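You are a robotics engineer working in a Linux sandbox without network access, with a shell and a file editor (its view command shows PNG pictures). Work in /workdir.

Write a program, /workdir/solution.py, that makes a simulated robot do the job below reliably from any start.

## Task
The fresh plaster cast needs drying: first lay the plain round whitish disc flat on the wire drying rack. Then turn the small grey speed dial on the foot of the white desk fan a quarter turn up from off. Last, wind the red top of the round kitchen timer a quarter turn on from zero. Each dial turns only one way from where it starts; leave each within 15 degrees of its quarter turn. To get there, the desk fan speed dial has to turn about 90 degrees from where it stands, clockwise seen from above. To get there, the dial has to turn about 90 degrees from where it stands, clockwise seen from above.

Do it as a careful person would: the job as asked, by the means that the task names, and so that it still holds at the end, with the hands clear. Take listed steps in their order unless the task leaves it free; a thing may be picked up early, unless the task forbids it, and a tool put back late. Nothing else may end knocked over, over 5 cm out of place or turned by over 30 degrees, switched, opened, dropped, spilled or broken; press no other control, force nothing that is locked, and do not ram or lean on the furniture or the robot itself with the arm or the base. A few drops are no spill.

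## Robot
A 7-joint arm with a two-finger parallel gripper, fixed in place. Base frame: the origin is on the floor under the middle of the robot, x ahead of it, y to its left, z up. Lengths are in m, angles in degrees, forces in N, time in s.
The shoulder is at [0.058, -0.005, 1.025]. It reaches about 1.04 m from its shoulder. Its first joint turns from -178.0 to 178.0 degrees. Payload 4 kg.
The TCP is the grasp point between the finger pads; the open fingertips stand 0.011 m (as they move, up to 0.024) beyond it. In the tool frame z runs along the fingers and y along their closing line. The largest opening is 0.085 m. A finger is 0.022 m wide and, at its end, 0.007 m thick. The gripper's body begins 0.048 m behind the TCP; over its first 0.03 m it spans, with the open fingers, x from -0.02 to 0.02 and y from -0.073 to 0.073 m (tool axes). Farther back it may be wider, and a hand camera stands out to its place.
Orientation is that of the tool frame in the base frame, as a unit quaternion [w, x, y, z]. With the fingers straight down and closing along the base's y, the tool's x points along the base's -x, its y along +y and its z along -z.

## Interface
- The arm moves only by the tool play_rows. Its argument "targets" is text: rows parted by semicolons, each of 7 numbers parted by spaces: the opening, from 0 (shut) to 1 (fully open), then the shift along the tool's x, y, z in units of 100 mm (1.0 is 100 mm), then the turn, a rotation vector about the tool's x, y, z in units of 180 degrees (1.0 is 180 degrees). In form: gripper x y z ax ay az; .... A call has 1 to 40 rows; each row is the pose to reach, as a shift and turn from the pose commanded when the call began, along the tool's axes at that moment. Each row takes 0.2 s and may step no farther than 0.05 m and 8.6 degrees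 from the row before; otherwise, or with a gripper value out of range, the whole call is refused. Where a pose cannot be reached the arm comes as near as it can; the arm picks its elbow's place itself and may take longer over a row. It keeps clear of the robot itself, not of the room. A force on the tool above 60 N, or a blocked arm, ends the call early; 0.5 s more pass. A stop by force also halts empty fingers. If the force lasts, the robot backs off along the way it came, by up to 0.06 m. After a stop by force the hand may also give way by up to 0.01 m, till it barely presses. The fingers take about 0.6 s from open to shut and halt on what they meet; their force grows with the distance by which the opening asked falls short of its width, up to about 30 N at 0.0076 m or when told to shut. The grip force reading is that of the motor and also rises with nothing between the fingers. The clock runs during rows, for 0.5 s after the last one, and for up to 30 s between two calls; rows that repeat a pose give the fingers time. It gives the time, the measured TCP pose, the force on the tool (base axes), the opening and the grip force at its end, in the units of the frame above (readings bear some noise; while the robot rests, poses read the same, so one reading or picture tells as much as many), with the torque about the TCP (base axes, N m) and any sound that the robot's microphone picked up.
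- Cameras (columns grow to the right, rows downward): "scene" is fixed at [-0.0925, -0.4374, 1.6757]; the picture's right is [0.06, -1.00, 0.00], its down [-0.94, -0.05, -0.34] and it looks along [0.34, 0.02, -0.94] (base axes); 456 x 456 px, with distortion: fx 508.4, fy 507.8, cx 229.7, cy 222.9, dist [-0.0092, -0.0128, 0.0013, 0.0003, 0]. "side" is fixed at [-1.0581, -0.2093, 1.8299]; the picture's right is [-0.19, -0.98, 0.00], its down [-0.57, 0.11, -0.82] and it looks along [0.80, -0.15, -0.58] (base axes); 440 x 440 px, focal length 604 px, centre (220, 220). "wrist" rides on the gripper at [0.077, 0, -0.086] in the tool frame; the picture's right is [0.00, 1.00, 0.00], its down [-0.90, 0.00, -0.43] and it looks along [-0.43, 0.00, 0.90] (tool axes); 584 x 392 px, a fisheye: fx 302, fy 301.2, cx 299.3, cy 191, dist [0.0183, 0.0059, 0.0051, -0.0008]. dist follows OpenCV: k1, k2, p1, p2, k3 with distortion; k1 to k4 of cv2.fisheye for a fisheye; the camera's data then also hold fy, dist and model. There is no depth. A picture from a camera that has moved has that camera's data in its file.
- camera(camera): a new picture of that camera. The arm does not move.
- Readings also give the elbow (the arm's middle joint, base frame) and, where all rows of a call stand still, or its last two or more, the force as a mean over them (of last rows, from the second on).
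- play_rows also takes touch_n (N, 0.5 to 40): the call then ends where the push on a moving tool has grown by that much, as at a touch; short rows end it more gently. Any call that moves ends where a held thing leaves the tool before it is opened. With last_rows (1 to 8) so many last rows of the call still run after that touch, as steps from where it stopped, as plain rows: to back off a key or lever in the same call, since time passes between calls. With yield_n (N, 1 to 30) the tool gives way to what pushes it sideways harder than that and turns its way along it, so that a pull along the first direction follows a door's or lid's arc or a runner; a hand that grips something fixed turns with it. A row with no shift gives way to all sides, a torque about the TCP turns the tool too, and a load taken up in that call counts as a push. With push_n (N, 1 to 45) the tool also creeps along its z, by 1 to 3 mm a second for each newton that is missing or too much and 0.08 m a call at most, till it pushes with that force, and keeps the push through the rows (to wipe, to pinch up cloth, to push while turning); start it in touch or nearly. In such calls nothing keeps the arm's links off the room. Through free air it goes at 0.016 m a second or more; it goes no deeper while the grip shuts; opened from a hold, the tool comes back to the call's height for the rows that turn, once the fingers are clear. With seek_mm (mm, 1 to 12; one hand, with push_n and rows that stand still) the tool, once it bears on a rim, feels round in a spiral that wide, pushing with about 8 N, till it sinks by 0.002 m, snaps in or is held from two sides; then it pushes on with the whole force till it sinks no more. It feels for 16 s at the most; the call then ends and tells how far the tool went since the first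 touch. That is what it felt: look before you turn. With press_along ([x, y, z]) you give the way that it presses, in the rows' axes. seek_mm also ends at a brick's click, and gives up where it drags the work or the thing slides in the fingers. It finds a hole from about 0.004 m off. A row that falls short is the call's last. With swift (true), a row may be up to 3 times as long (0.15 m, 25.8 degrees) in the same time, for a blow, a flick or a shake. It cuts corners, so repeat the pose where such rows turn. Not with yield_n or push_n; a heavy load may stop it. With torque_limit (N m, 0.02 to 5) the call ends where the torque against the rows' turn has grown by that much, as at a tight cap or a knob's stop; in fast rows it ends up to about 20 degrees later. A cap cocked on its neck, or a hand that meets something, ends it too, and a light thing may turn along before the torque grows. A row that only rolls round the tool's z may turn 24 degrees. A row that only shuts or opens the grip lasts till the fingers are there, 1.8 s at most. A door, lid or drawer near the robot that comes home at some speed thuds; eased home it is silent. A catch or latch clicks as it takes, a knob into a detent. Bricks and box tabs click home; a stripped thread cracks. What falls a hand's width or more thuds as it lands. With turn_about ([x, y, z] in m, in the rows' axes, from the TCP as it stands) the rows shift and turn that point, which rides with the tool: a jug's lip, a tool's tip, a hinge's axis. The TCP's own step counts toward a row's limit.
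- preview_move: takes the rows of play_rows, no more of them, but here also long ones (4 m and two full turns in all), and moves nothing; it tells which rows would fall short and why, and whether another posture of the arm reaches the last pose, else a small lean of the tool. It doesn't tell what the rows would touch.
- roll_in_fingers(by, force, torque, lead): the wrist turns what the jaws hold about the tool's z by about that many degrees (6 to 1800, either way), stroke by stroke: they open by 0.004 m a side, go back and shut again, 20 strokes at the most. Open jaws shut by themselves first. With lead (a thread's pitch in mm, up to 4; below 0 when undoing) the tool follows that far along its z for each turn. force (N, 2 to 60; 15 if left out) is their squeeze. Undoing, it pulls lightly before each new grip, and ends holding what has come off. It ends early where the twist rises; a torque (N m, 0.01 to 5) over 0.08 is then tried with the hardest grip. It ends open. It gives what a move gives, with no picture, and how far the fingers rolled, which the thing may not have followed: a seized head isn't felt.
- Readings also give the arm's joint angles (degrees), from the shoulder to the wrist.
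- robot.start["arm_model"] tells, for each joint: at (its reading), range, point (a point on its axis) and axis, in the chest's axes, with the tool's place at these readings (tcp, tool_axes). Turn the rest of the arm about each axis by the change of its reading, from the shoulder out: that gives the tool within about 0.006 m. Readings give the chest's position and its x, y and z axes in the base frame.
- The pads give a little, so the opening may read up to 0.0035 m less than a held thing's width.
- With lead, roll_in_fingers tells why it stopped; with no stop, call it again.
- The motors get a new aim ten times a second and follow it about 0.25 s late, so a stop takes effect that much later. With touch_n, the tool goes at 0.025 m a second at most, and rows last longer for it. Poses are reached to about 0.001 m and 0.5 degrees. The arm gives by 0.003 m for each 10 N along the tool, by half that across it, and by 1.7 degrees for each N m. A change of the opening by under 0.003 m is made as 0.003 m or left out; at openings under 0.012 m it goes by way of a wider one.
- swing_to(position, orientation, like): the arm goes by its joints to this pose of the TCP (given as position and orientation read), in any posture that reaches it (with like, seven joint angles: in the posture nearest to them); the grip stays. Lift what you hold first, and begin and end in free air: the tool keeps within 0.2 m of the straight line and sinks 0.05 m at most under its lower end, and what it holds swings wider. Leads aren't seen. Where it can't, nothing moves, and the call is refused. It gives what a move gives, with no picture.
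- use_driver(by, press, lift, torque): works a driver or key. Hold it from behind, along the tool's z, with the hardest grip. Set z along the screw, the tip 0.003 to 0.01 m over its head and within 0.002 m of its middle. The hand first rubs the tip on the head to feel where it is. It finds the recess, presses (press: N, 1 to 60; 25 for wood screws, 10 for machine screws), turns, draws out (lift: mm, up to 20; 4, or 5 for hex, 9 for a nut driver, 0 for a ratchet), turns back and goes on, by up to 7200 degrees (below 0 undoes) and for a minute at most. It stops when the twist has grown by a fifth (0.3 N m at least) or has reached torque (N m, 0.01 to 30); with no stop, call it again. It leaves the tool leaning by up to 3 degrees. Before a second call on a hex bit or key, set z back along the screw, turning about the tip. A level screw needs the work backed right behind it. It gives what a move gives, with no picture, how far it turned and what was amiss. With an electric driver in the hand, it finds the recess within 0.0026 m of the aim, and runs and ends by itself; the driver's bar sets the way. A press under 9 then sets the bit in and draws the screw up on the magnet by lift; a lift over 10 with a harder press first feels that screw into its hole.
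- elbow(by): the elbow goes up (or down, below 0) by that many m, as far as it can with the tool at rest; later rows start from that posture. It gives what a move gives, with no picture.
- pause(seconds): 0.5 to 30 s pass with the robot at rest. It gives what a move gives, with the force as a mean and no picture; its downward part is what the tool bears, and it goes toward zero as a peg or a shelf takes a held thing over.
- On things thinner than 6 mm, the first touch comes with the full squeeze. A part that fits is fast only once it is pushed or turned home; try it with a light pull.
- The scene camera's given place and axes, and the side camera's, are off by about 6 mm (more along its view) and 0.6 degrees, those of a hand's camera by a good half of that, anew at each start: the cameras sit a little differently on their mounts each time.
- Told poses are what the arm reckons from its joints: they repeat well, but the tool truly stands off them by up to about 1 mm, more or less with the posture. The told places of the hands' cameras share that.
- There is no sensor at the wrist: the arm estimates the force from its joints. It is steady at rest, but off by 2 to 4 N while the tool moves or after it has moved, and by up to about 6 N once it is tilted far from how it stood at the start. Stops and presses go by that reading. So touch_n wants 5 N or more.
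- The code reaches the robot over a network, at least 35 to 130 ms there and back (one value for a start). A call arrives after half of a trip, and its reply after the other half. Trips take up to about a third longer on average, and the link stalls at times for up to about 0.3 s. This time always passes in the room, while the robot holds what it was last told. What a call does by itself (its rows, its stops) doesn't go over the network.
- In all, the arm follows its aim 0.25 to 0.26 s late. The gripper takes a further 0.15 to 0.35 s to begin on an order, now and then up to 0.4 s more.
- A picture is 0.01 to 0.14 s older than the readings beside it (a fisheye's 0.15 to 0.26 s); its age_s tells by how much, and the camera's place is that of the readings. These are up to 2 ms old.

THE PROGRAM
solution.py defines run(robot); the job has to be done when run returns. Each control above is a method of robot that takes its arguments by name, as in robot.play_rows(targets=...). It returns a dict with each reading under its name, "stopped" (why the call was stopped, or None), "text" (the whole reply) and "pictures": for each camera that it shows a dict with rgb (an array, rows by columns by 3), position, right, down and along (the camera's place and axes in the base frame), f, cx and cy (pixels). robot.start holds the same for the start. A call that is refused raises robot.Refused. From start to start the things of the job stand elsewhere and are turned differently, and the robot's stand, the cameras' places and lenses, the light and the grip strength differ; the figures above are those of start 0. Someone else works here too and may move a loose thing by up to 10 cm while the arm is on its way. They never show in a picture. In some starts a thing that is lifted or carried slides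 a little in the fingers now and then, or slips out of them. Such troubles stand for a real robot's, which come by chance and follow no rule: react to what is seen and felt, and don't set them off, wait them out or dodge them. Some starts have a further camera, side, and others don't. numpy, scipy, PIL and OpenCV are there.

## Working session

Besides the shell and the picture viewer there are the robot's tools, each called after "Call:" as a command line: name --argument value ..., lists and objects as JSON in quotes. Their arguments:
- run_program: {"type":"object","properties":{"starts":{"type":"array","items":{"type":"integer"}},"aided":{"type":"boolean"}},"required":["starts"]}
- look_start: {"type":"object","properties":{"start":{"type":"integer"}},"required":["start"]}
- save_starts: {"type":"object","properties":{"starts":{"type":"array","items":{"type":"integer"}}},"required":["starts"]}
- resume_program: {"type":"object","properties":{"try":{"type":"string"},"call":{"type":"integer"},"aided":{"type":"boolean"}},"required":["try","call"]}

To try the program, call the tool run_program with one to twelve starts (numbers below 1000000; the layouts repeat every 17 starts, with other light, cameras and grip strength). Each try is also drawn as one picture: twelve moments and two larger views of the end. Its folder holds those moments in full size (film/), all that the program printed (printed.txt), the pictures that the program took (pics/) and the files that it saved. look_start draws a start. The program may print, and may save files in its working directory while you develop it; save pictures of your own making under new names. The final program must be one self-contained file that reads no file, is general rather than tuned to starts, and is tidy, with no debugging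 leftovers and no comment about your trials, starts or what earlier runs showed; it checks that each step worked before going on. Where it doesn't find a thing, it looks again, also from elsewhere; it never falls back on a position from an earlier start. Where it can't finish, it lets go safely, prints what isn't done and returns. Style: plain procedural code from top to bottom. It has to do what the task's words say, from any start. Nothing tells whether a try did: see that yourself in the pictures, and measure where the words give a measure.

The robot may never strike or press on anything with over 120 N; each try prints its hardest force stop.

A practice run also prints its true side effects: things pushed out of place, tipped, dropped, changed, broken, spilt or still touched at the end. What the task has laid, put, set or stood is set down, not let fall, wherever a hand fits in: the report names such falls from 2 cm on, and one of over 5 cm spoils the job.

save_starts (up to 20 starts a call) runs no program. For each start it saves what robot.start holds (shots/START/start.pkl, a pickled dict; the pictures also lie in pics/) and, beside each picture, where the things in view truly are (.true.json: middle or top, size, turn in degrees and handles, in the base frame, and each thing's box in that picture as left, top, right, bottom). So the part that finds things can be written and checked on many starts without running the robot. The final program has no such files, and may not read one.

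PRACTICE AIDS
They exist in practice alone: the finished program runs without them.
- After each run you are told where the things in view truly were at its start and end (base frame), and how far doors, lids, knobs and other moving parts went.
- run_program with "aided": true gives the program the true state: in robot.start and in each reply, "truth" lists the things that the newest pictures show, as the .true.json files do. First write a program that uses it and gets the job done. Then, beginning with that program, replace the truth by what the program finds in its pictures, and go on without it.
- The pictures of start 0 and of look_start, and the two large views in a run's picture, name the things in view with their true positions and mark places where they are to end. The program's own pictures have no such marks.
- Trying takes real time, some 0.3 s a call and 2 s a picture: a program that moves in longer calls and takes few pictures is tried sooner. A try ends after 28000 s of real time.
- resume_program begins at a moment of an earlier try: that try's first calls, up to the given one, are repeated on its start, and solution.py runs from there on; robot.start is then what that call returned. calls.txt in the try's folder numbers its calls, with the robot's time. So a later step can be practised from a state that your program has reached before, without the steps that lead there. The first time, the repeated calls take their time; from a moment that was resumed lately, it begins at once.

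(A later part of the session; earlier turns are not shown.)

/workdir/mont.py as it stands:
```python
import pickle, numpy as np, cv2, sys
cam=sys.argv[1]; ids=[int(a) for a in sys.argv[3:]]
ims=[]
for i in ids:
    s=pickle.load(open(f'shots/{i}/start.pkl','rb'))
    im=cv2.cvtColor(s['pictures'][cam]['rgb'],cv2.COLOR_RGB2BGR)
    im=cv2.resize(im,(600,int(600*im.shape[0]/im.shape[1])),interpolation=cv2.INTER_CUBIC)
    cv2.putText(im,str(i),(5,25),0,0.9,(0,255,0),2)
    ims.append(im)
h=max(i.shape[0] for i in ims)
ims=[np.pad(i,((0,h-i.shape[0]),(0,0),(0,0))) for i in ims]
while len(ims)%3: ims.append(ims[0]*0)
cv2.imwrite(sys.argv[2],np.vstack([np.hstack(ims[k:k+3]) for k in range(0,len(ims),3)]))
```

View /workdir/view/a.png

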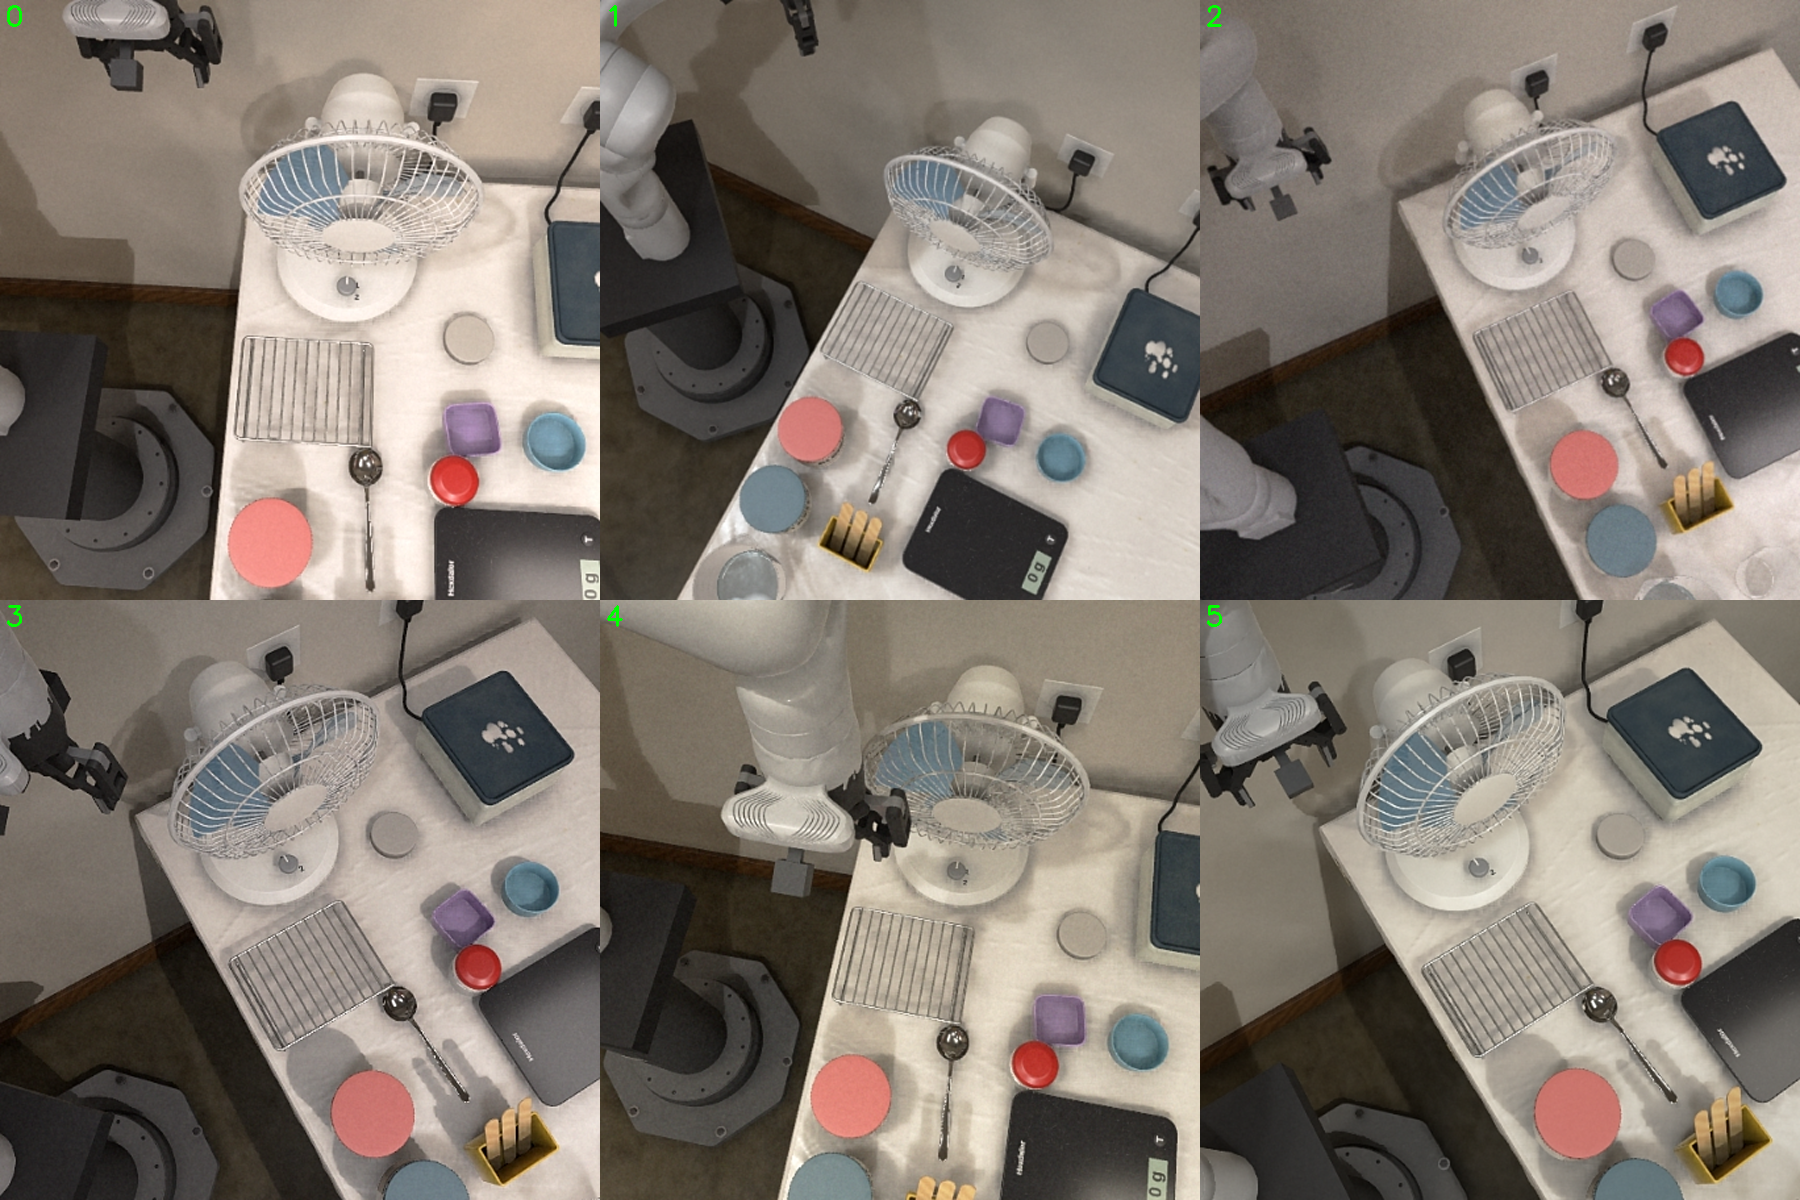

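View /workdir/view/b.png

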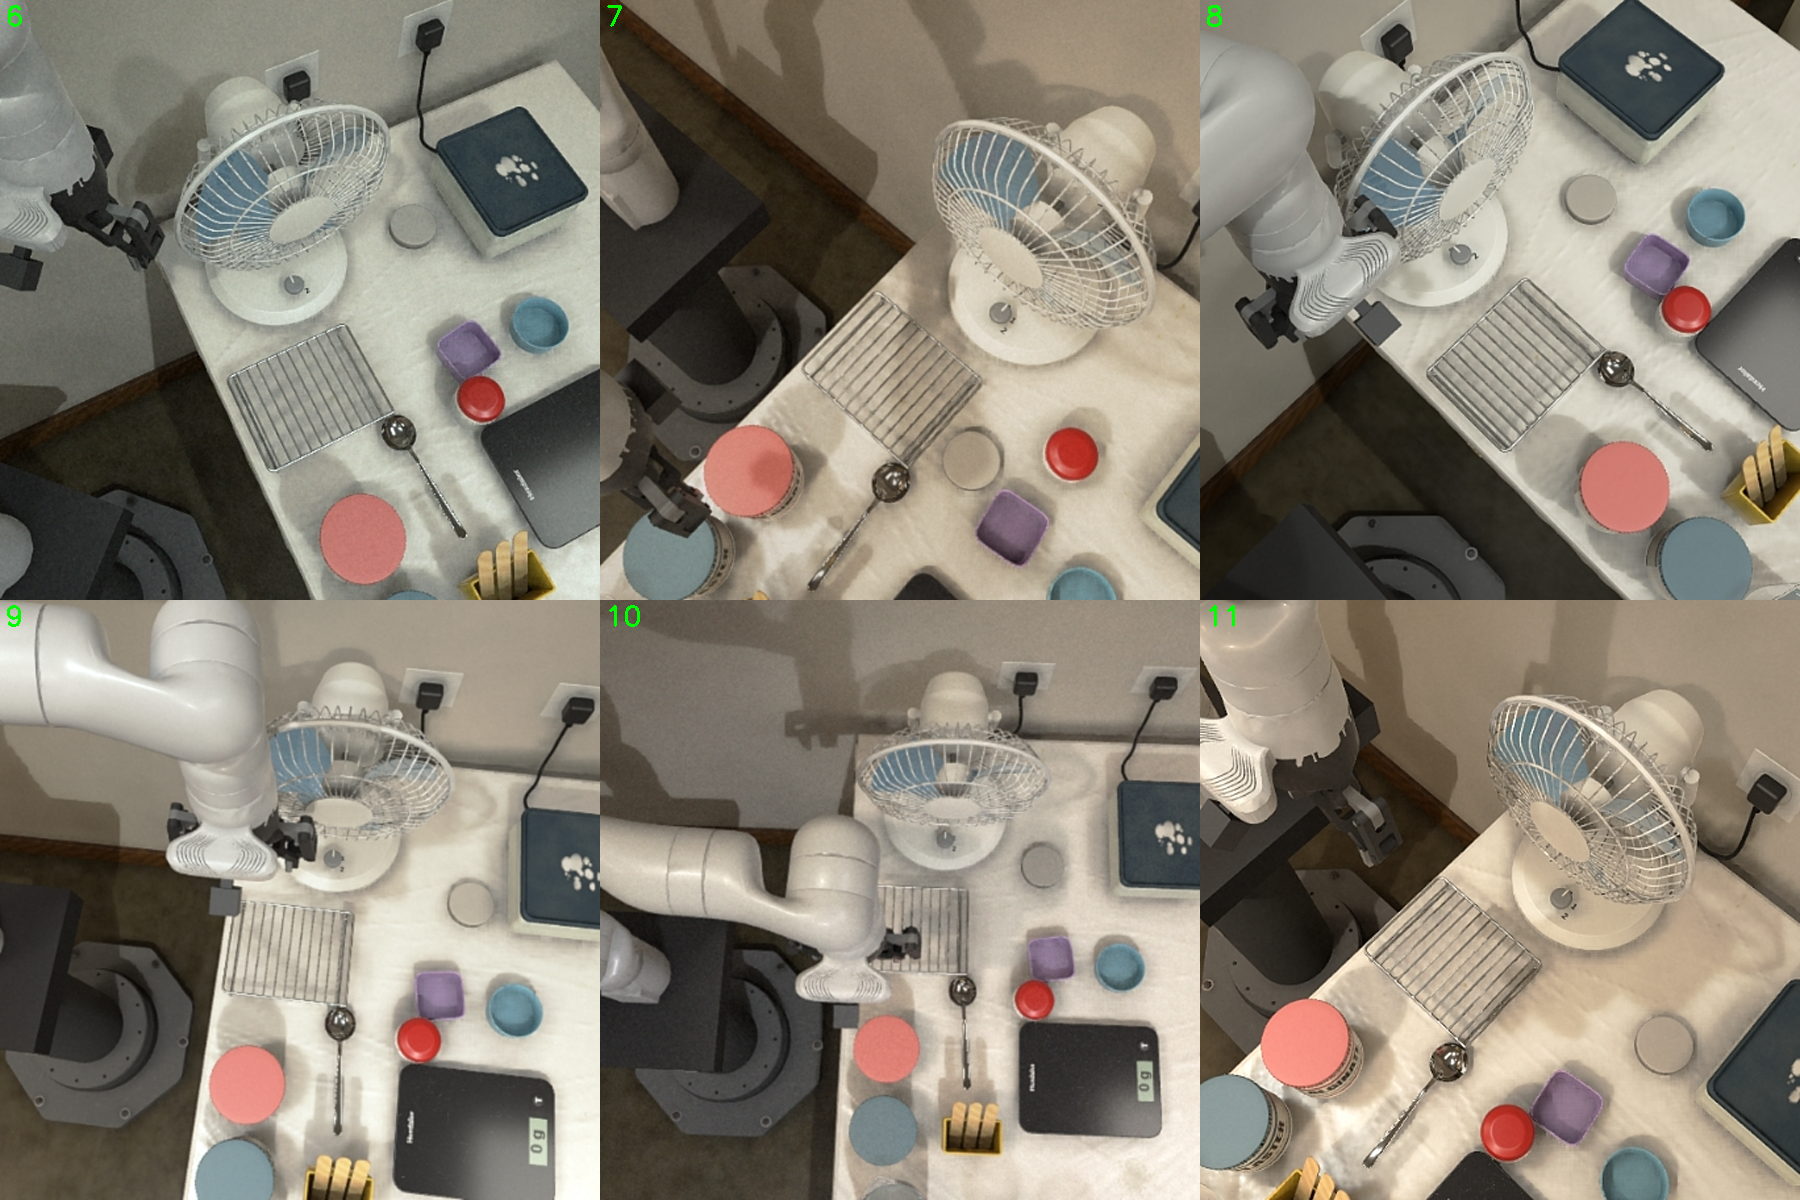

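View /workdir/view/c.png

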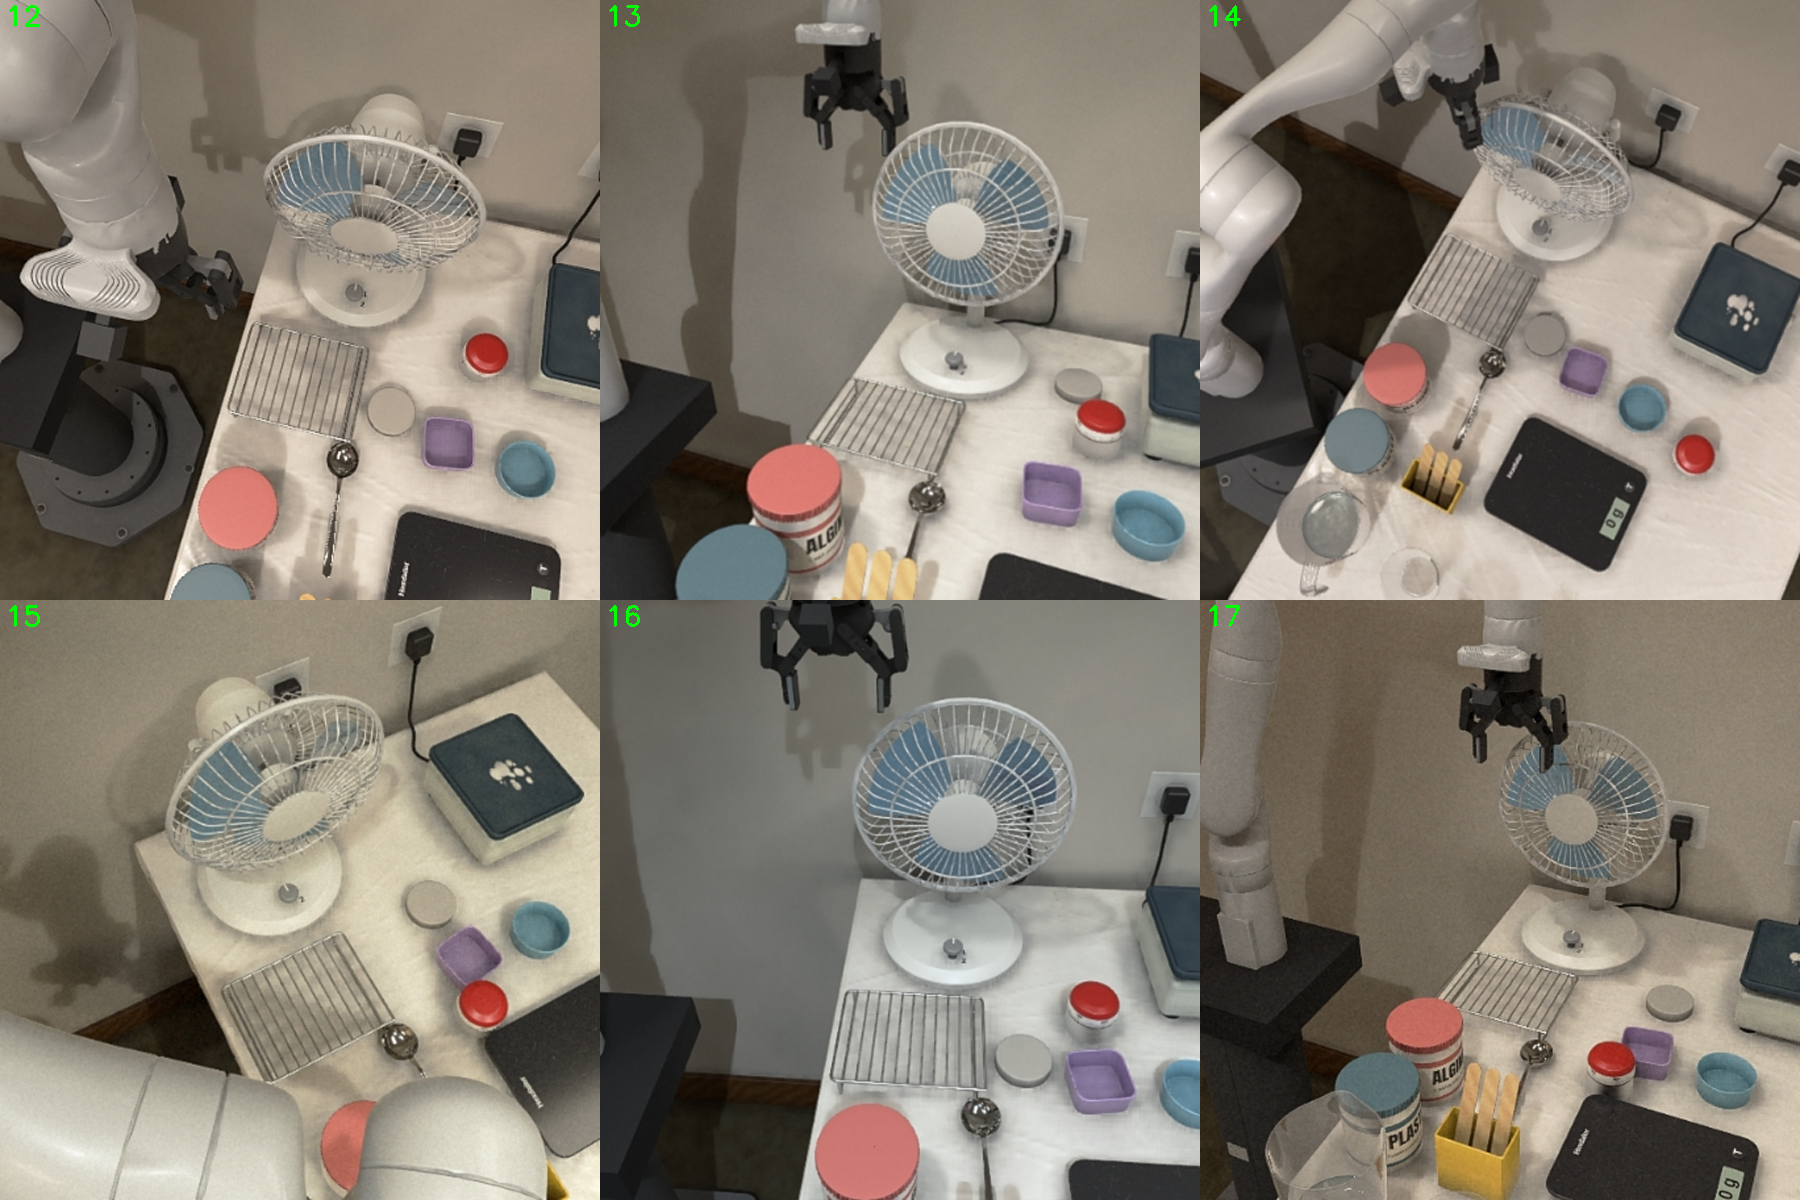

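```bash
cd /workdir; python3 mont.py side view/a.png 1 3 5 6 13 14; python3 mont.py wrist view/b.png 4 7 9 10 12 13 14 15 16;  python3 - <<'E'
import pickle,cv2,numpy as np
def crop(i,cam,x0,y0,x1,y1,k):
    s=pickle.load(open(f'shots/{i}/start.pkl','rb'))
    im=cv2.cvtColor(s['pictures'][cam]['rgb'],cv2.COLOR_RGB2BGR)[y0:y1,x0:x1]
    return cv2.resize(im,None,fx=k,fy=k,interpolation=cv2.INTER_CUBIC)
cv2.imwrite('view/c.png',np.hstack([crop(16,'scene',190,200,440,400,4),crop(13,'scene',110,0,260,200,4)]))
E
```

```text
(no output)
```

View /workdir/view/a.png

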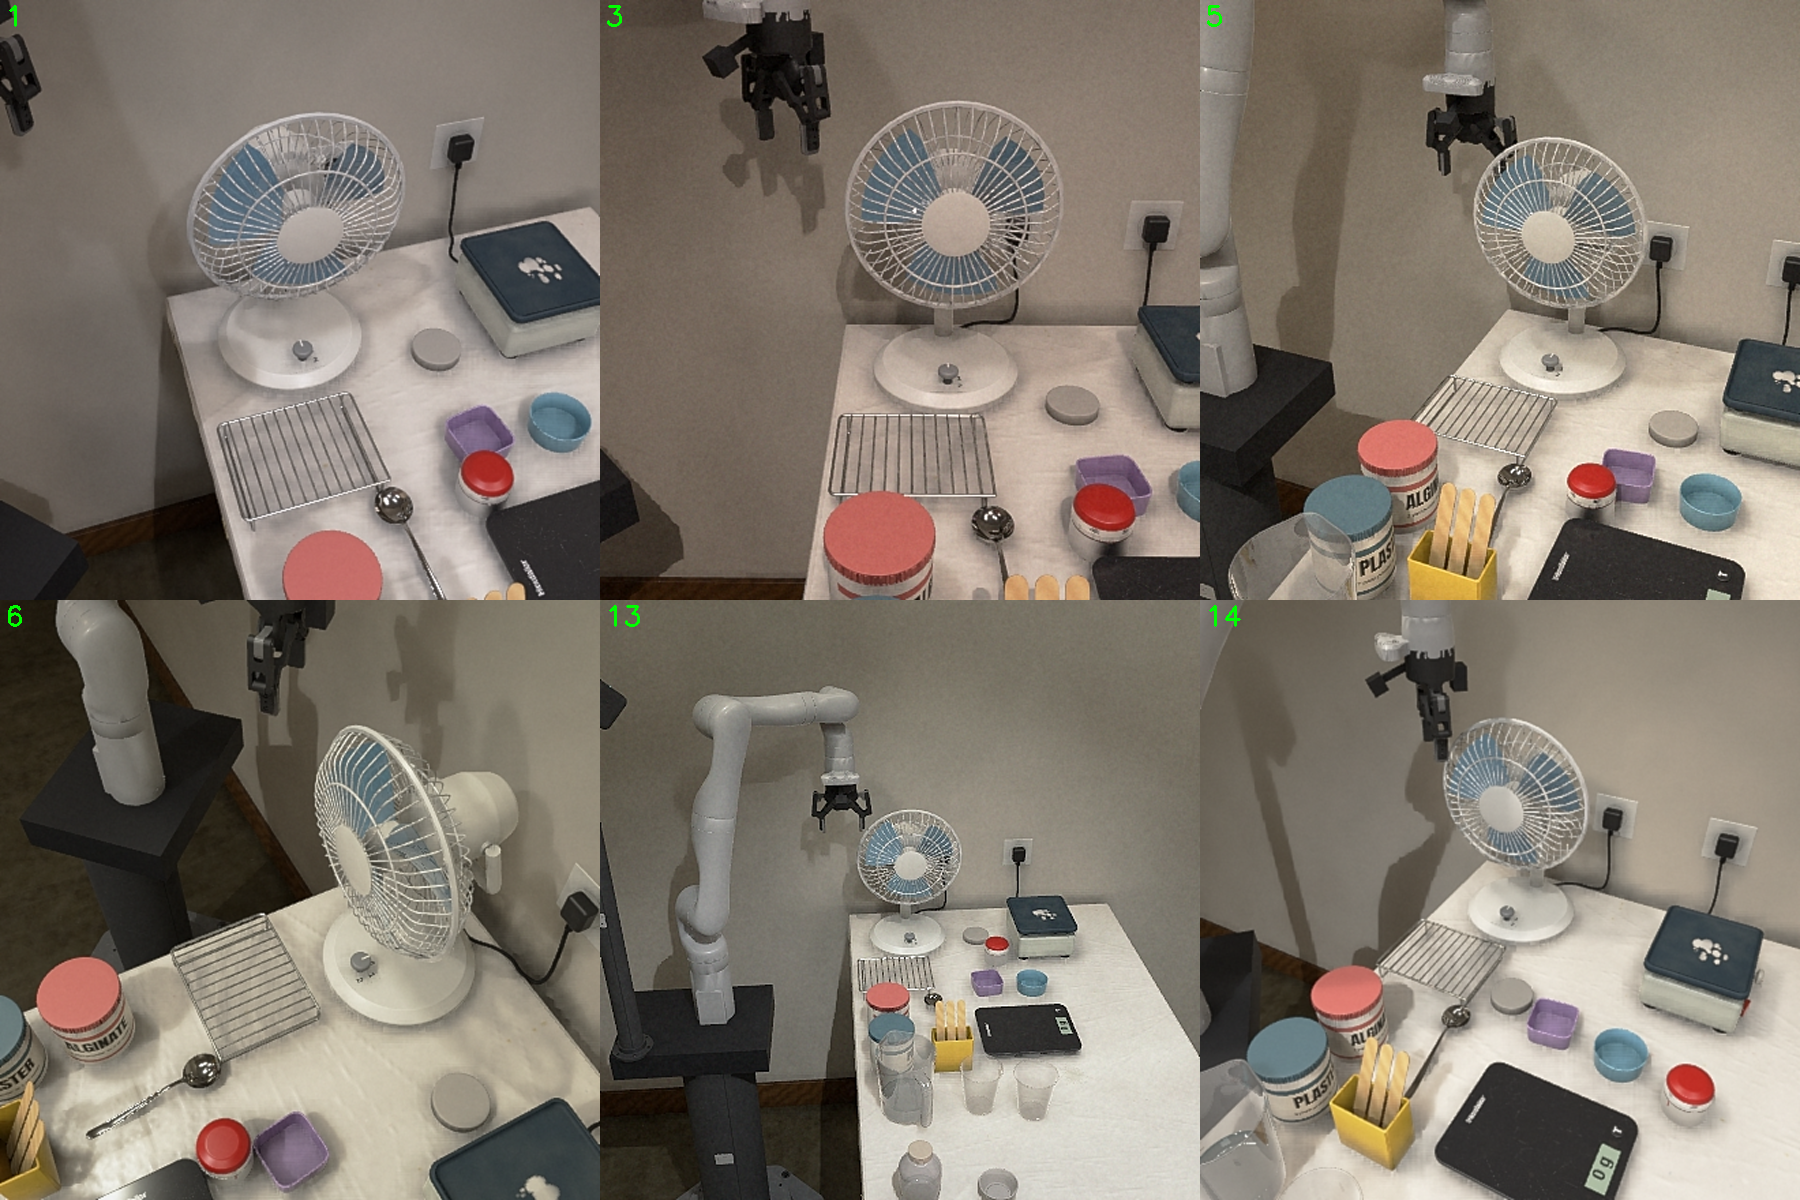

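View /workdir/view/b.png

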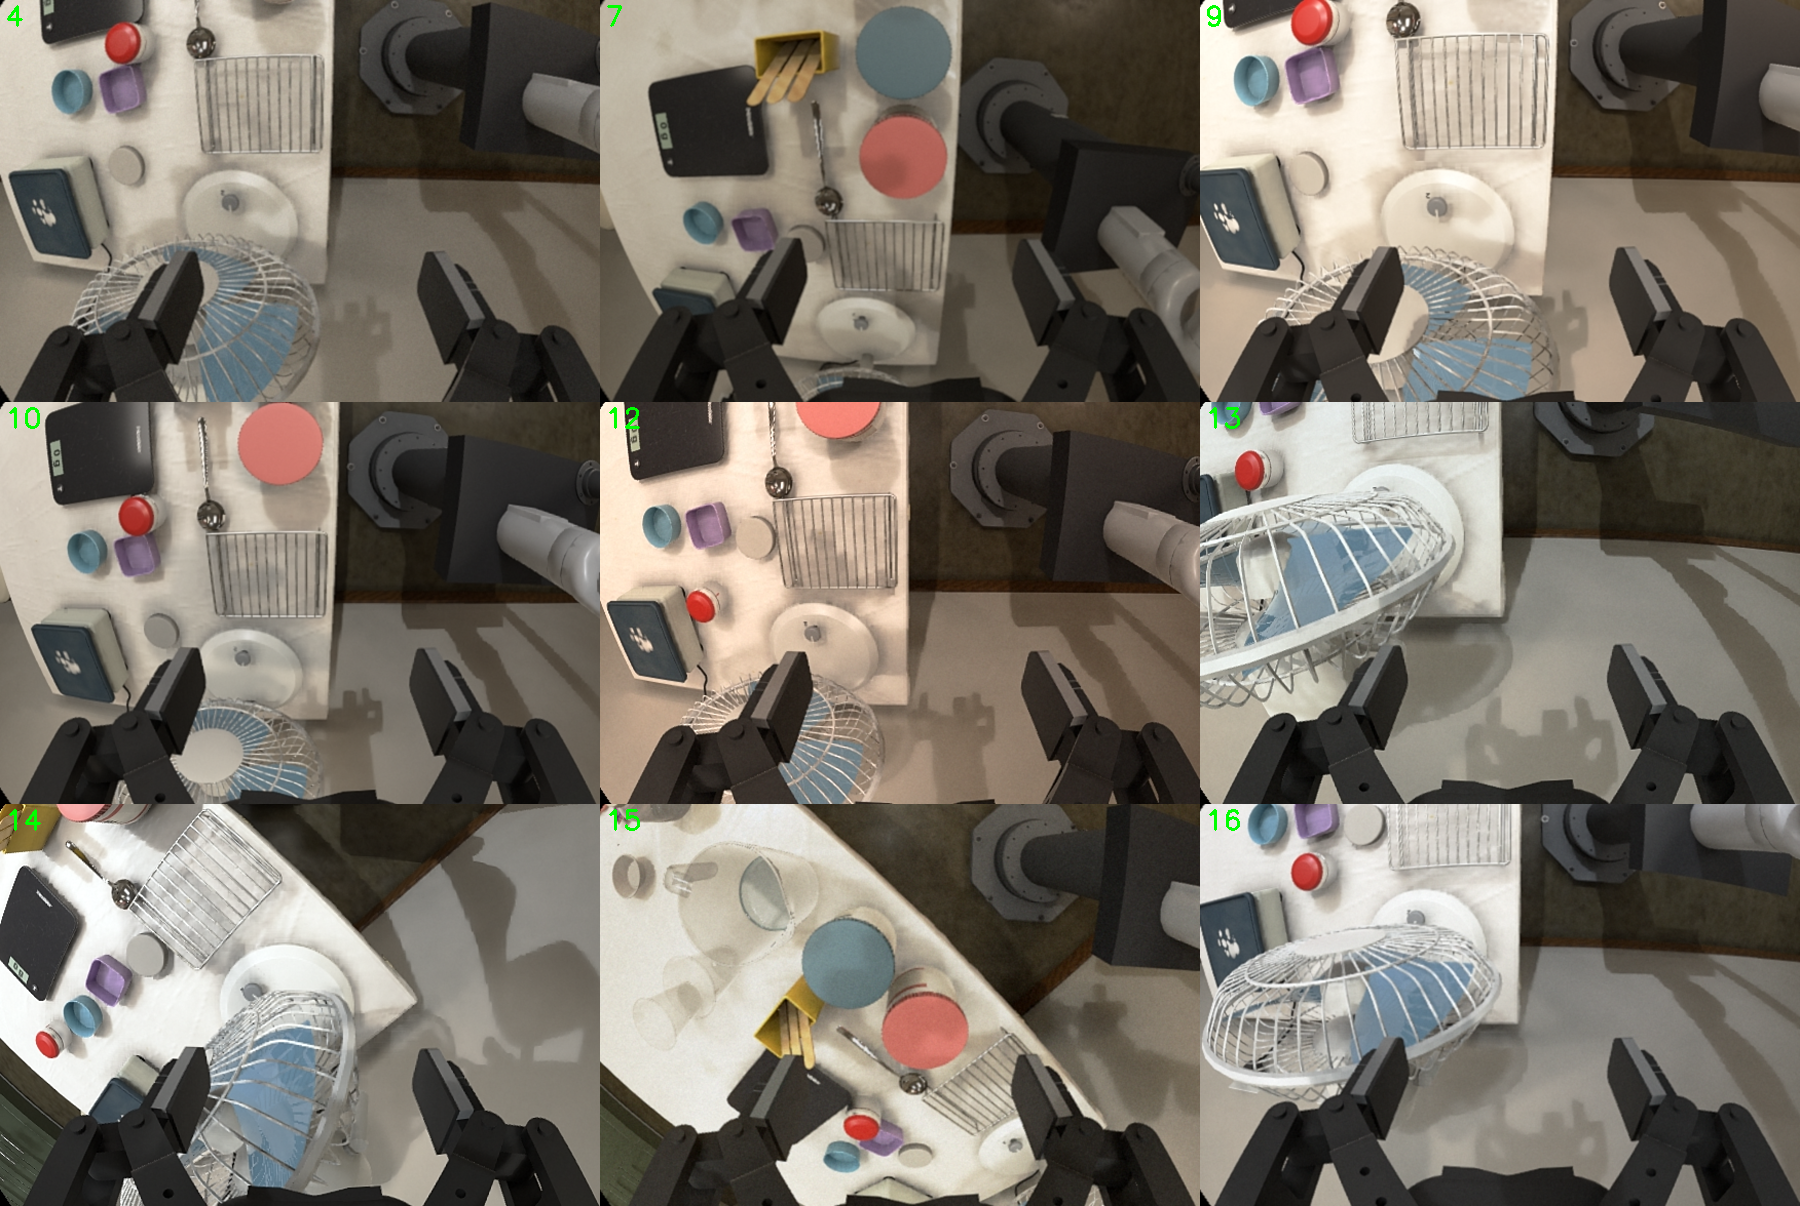

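```bash
cd /workdir; cat > base.py <<'E'
import numpy as np, cv2, pickle
from scipy.spatial.transform import Rotation as Rot

def pose_of(r):
    w,x,y,z=r['orientation']
    return np.array(r['position'],float), Rot.from_quat([x,y,z,w]).as_matrix()

def hand_axes(heading, lean):
    """heading: horizontal direction the camera looks to (tool -x); lean>0 tips fingers toward heading"""
    return Rot.from_euler('z',heading,degrees=True).as_matrix()@Rot.from_euler('y',180-lean,degrees=True).as_matrix()

def rows_to(p0,R0,p1,R1,g,step=0.04,turn=8.0):
    d=R0.T@(p1-p0); rv=Rot.from_matrix(R0.T@R1).as_rotvec()
    n=int(max(1,np.ceil(np.linalg.norm(d)/step),np.ceil(np.degrees(np.linalg.norm(rv))/turn)))
    return ';'.join(' '.join('%.5f'%v for v in [g,*(d*10*k/n),*(rv/np.pi*k/n)]) for k in range(1,n+1))

def rays(pic,uv):
    uv=np.asarray(uv,float).reshape(-1,1,2)
    K=np.array([[pic['f'],0,pic['cx']],[0,pic.get('fy',pic['f']),pic['cy']],[0,0,1.]])
    if pic.get('model')=='fisheye': n=cv2.fisheye.undistortPoints(uv,K,np.array(pic['dist'],float))
    else: n=cv2.undistortPoints(uv,K,np.array(pic.get('dist',[0,0,0,0,0]),float))
    n=n.reshape(-1,2)
    d=n[:,:1]*np.array(pic['right'])+n[:,1:]*np.array(pic['down'])+np.array(pic['along'])
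    return d/np.linalg.norm(d,axis=1,keepdims=True)

def project(pic,P):
    P=np.asarray(P,float)-np.array(pic['position'])
    x,y,z=P@np.array(pic['right']),P@np.array(pic['down']),P@np.array(pic['along'])
    k=pic.get('dist',[0]*5)
    if pic.get('model')=='fisheye':
        r=np.hypot(x,y)+1e-12; t=np.arctan2(r,z); t2=t*t
        s=t*(1+t2*(k[0]+t2*(k[1]+t2*(k[2]+t2*k[3]))))/r
        a,b=x*s,y*s
    else:
        x,y=x/z,y/z; r2=x*x+y*y; s=1+r2*(k[0]+r2*(k[1]+r2*k[4]))
        a=x*s+2*k[2]*x*y+k[3]*(r2+2*x*x); b=y*s+k[2]*(r2+2*y*y)+2*k[3]*x*y
    return np.stack([pic['f']*a+pic['cx'],pic.get('fy',pic['f'])*b+pic['cy']],-1)
E
cat base.py - > solution.py <<'E'

def run(robot):
    st={'r':robot.start}
    log=[]
    def go(p,R,g=1.0,**k):
        p0,R0=pose_of(st['r'])
        st['r']=r=robot.play_rows(targets=rows_to(p0,R0,np.array(p,float),R,g),**k)
        print('go',np.round(p,3),r['position'],r['joint angles'],r['stopped'],r['ft_force'],list(r.get('pictures',{})))
        return r
    def snap(name,cams=('wrist',)):
        for c in cams:
            r=robot.camera(camera=c)
            log.append((name,c,r))
    p,R=pose_of(robot.start)
    r=go([p[0],p[1],1.22],R)
    print(r['text']); print(r.keys())
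    go([0.08,-0.45,1.22],R)
    go([0.08,-0.5,1.05],R); snap('over'); 
    r=robot.camera(camera='wrist'); print(r['text'],r.keys())
    go([0.08,-0.48,0.9],R); snap('rack',('wrist','side'))
    go([0.18,-0.485,0.84],hand_axes(0,20)); snap('dial20',('wrist','side','scene'))
    go([0.19,-0.485,0.83],hand_axes(0,35)); snap('dial35',('wrist','side'))
    go([0.12,-0.5,0.92],R)
    go([0.14,-0.64,0.86],hand_axes(0,0)); snap('disc',('wrist','side'))
    go([-0.02,-0.62,0.88],hand_axes(0,0)); snap('timer',('wrist',))
    go([-0.014,-0.62,0.86],hand_axes(-90,0)); snap('timer90',('wrist','side','scene'))
    go([-0.014,-0.58,0.85],hand_axes(-90,25)); snap('timer90t',('wrist',))
    go([0.05,-0.5,1.0],hand_axes(-90,0)); snap('high90',('wrist','side','scene'))
    go([0.05,-0.5,1.0],hand_axes(-90,0),0.0); go([0.05,-0.5,1.0],hand_axes(-90,0),0.0); snap('shut',('wrist','side'))
    go([0.1,-0.3,1.0],hand_axes(0,0))
    go([0.25,-0.2,0.98],hand_axes(0,0))
    go([0.25,-0.2,0.98],hand_axes(-90,60)); snap('fanside',('wrist','side'))
    pickle.dump(log,open('log.pkl','wb'))
E
```

```text
(no output)
```

Call:
run_program --starts '[0]' --aided true

```text
start 0: the program ran to its end; ended at 33 s after 40 calls; force stops 0; side effects: none; picture: runs/002_start0/film.png
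truly, at the start (base frame, m): fresh round cast middle [0.185, -0.663, 0.748], turned -173.0 degrees; drying rack top [0.095, -0.435, 0.771], turned 0.0 degrees; desk fan speed dial middle [0.243, -0.485, 0.781], turned to 0.0 degrees (shut 0.0, open 120.0); dial middle [-0.014, -0.63, 0.788], turned to 0.0 degrees (shut 0.0, open 355.0); desk fan head middle [0.33, -0.485, 1.006], turned to 0.0 degrees (shut 0.0, open 25.0); desk fan vanes middle [0.258, -0.485, 1.006], turned to -0.0 degrees (shut 0.0, open 360.0); desk fan middle [0.305, -0.485, 0.876], turned 0.0 degrees; desk fan plug middle [0.476, -0.6, 0.9], turned -90.0 degrees; desk fan cord middle [0.448, -0.572, 0.777]; drying rack middle [0.095, -0.434, 0.756], turned 0.0 degrees
truly, at the end (base frame, m): fresh round cast middle [0.185, -0.663, 0.748], turned -173.0 degrees; drying rack top [0.095, -0.435, 0.771], turned 0.0 degrees; desk fan speed dial middle [0.243, -0.485, 0.781], turned to 0.0 degrees (shut 0.0, open 120.0); dial middle [-0.014, -0.63, 0.788], turned to 0.0 degrees (shut 0.0, open 355.0); desk fan vanes middle [0.258, -0.485, 1.006], turned to -0.0 degrees (shut 0.0, open 360.0); desk fan head middle [0.33, -0.485, 1.006], turned to 0.0 degrees (shut 0.0, open 25.0); drying rack middle [0.095, -0.434, 0.756], turned 0.0 degrees; desk fan middle [0.305, -0.485, 0.876], turned 0.0 degrees; alginate jar lid middle [-0.1, -0.405, 0.842], turned 0.0 degrees
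truly, parts that move: desk fan speed dial turns from 0 (shut) to 120 (open) degrees: 0 at the start, 0 to 0 on the way, 0 at the end; dial turns from 0 (shut) to 355 (open) degrees: 0 at the start, 0 to 0 on the way, 0 at the end; desk fan head turns from 0 (shut) to 25 (open) degrees: 0 at the start, 0 to 0 on the way, 0 at the end; desk fan vanes turns from 0 (shut) to 360 (open) degrees: -0 at the start, -0 to -0 on the way, -0 at the end; vibrator plate slides from 0 (shut) to 3 (open) mm: -0 at the start, -0 to -0 on the way, -0 at the end; kitchen scale tare button slides from 0 (shut) to 2 (open) mm: -0 at the start, -0 to -0 on the way, -0 at the end

joint angles: [-25.9, 15.4, 19.7, 56.8, -5.5, 108.4, -136.8]
elbow: [0.1603, -0.0551, 1.4301]
joints allow a turn about the tool's z of: [40.0, -330.0]
chest position: [0.0, 0.0002, 1.0248]
chest axes: [[1.0, 0.0, 0.0], [0.0, 1.0, 0.0], [0.0, 0.0, 1.0]]
dict_keys(['stopped', 'text', 'time_s', 'position', 'orientation', 'ft_force', 'torque', 'gripper_width', 'finger_force', 'joint angles', 'elbow', "joints allow a turn about the tool's z of", 'chest position', 'chest axes', 'truth', 'pictures'])
go [ 0.08 -0.45  1.22] [0.0812, -0.4505, 1.2205] [-70.5, 23.0, 33.9, 47.4, -13.7, 112.5, -83.0] None [1.0, 1.6, 0.4] []
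go [ 0.08 -0.5   1.05] [0.0803, -0.4989, 1.0494] [-70.0, 28.2, 30.8, 71.7, -14.1, 84.1, -80.7] None [-0.9, 0.8, 0.1] []
taken dict_keys(['stopped', 'text', 'taken', 'truth', 'pictures'])
go [ 0.08 -0.48  0.9 ] [0.0798, -0.4804, 0.9001] [-69.1, 33.1, 29.2, 93.1, -18.4, 58.6, -76.0] None [0.1, 0.1, -0.4] []
go [ 0.18  -0.485  0.84 ] [0.1785, -0.4865, 0.8399] [-79.3, 39.1, 14.5, 96.6, -37.9, 52.1, -63.9] None [-1.8, -0.2, -1.2] []
go [ 0.19  -0.485  0.83 ] [0.1905, -0.4846, 0.8304] [-92.0, 43.6, 5.8, 98.0, -49.7, 55.3, -48.0] None [-2.9, 0.8, 0.5] []
go [ 0.12 -0.5   0.92] [0.1198, -0.4995, 0.9206] [-66.8, 34.0, 27.3, 86.6, -17.1, 63.6, -82.5] None [-0.6, 0.4, 1.2] []
go [ 0.14 -0.64  0.86] [0.1405, -0.6401, 0.8584] [-73.0, 56.8, 25.8, 52.5, -21.8, 75.1, -85.9] None [0.4, -0.1, 0.3] []
go [-0.02 -0.62  0.88] [-0.0196, -0.6195, 0.8802] [-87.3, 51.6, 24.2, 59.0, -20.0, 72.6, -71.0] None [0.5, 0.6, -0.6] []
go [-0.014 -0.62   0.86 ] [-0.0145, -0.6201, 0.8598] [-79.1, 56.7, 43.5, 60.2, -36.4, 75.6, -153.3] None [-1.2, 0.1, -0.1] []
go [-0.014 -0.58   0.85 ] [-0.0137, -0.5797, 0.8501] [-75.1, 39.9, 37.7, 103.5, -62.4, 31.6, -117.2] None [-0.2, 0.4, -1.3] []
go [ 0.05 -0.5   1.  ] [0.0495, -0.5, 1.0007] [-57.7, 36.6, 60.4, 79.7, -31.6, 81.2, -152.6] None [-1.3, -0.2, 0.2] []
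go [ 0.05 -0.5   1.  ] [0.0505, -0.5002, 0.999] [-58.1, 37.1, 60.0, 79.1, -31.6, 81.9, -152.3] None [0.0, 1.0, -0.3] []
go [ 0.05 -0.5   1.  ] [0.0509, -0.5, 1.0001] [-57.8, 36.7, 60.3, 79.6, -31.7, 81.4, -152.7] None [0.4, 0.7, 0.5] []
go [ 0.1 -0.3  1. ] [0.0992, -0.2994, 1.0003] [-38.6, 1.9, 46.4, 114.2, -1.7, 64.5, -94.2] None [0.6, 0.6, -0.9] []
go [ 0.25 -0.2   0.98] [0.2507, -0.2, 0.9804] [-20.4, 0.0, 26.7, 119.8, -0.1, 60.6, -132.9] None [0.2, 0.6, 0.7] []
go [ 0.25 -0.2   0.98] [0.2511, -0.2013, 0.982] [-93.2, -31.5, -46.9, 144.9, -15.0, 22.5, -175.4] None [0.2, 0.6, -1.5] []
```

```bash
cd /workdir; ls runs/002_start0 runs/002_start0/pics; head -20 runs/002_start0/printed.txt; cat runs/002_start0/calls.txt | cut -c1-150 | head -8; cat > grid.py <<'E'
import sys,cv2,numpy as np
out=sys.argv[1]; cols=int(sys.argv[2]); k=float(sys.argv[3])
ims=[]
for f in sys.argv[4:]:
    im=cv2.resize(cv2.imread(f),None,fx=k,fy=k,interpolation=cv2.INTER_CUBIC)
    cv2.putText(im,f.split('/')[-3][:14]+'/'+f.split('/')[-1][:-4] if f.count('/')>1 else f,(5,20),0,0.55,(0,255,0),2); ims.append(im)
h=max(i.shape[0] for i in ims); w=max(i.shape[1] for i in ims)
ims=[np.pad(i,((0,h-i.shape[0]),(0,w-i.shape[1]),(0,0))) for i in ims]
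while len(ims)%cols: ims.append(ims[0]*0)
cv2.imwrite(out,np.vstack([np.hstack(ims[k:k+cols]) for k in range(0,len(ims),cols)]))
E
python3 grid.py view/a.png 2 1.5 $(ls runs/002_start0/pics/*wrist.png | sed -n 3,8p);python3 grid.py view/b.png 2 1.5 $(ls runs/002_start0/pics/*wrist.png | sed -n 9,20p); python3 grid.py view/c.png 3 1.4 $(ls runs/002_start0/pics/*side.png| sed -n 2,20p)
```

```text
runs/002_start0:
calls.txt
film
film.png
log.pkl
pics
printed.txt
solution.py

runs/002_start0/pics:
000_scene.json
000_scene.png
000_side.json
000_side.png
000_wrist.json
000_wrist.png
005_wrist.json
005_wrist.png
006_wrist.json
006_wrist.png
008_wrist.json
008_wrist.png
009_side.json
009_side.png
011_wrist.json
011_wrist.png
012_side.json
012_side.png
013_scene.json
013_scene.png
015_wrist.json
015_wrist.png
016_side.json
016_side.png
019_wrist.json
019_wrist.png
020_side.json
020_side.png
023_wrist.json
023_wrist.png
025_wrist.json
025_wrist.png
026_side.json
026_side.png
027_scene.json
027_scene.png
029_wrist.json
029_wrist.png
031_wrist.json
031_wrist.png
032_side.json
032_side.png
033_scene.json
033_scene.png
036_wrist.json
036_wrist.png
037_side.json
037_side.png
043_wrist.json
043_wrist.png
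044_side.json
044_side.png
go [ 0.383 -0.255  1.22 ] [0.383, -0.2545, 1.2198] [-25.9, 15.4, 19.7, 56.8, -5.5, 108.4, -136.8] None [0.6, 1.2, -0.4] []
time_s: 1.6
position: [0.383, -0.2545, 1.2198]
orientation: [0.001, -0.001, 1.0, -0.001]
ft_force: [0.6, 1.2, -0.4]
torque: [-0.23, 0.21, -0.08]
gripper_width: 0.0853
finger_force: 0.1
joint angles: [-25.9, 15.4, 19.7, 56.8, -5.5, 108.4, -136.8]
elbow: [0.1603, -0.0551, 1.4301]
joints allow a turn about the tool's z of: [40.0, -330.0]
chest position: [0.0, 0.0002, 1.0248]
chest axes: [[1.0, 0.0, 0.0], [0.0, 1.0, 0.0], [0.0, 0.0, 1.0]]
dict_keys(['stopped', 'text', 'time_s', 'position', 'orientation', 'ft_force', 'torque', 'gripper_width', 'finger_force', 'joint angles', 'elbow', "joints allow a turn about the tool's z of", 'chest position', 'chest axes', 'truth', 'pictures'])
go [ 0.08 -0.45  1.22] [0.0812, -0.4505, 1.2205] [-70.5, 23.0, 33.9, 47.4, -13.7, 112.5, -83.0] None [1.0, 1.6, 0.4] []
go [ 0.08 -0.5   1.05] [0.0803, -0.4989, 1.0494] [-70.0, 28.2, 30.8, 71.7, -14.1, 84.1, -80.7] None [-0.9, 0.8, 0.1] []
taken dict_keys(['stopped', 'text', 'taken', 'truth', 'pictures'])
go [ 0.08 -0.48  0.9 ] [0.0798, -0.4804, 0.9001] [-69.1, 33.1, 29.2, 93.1, -18.4, 58.6, -76.0] None [0.1, 0.1, -0.4] []
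go [ 0.18  -0.485  0.84 ] [0.1785, -0.4865, 0.8399] [-79.3, 39.1, 14.5, 96.6, -37.9, 52.1, -63.9] None [-1.8, -0.2, -1.2] []
go [ 0.19  -0.485  0.83 ] [0.1905, -0.4846, 0.8304] [-92.0, 43.6, 5.8, 98.0, -49.7, 55.3, -48.0] None [-2.9, 0.8, 0.5] []
1 1.6 s play_rows
2 4.8 s play_rows
3 6.4 s play_rows
4 6.5 s camera
5 6.5 s camera
6 8.6 s play_rows
7 8.7 s camera
8 8.7 s camera
```

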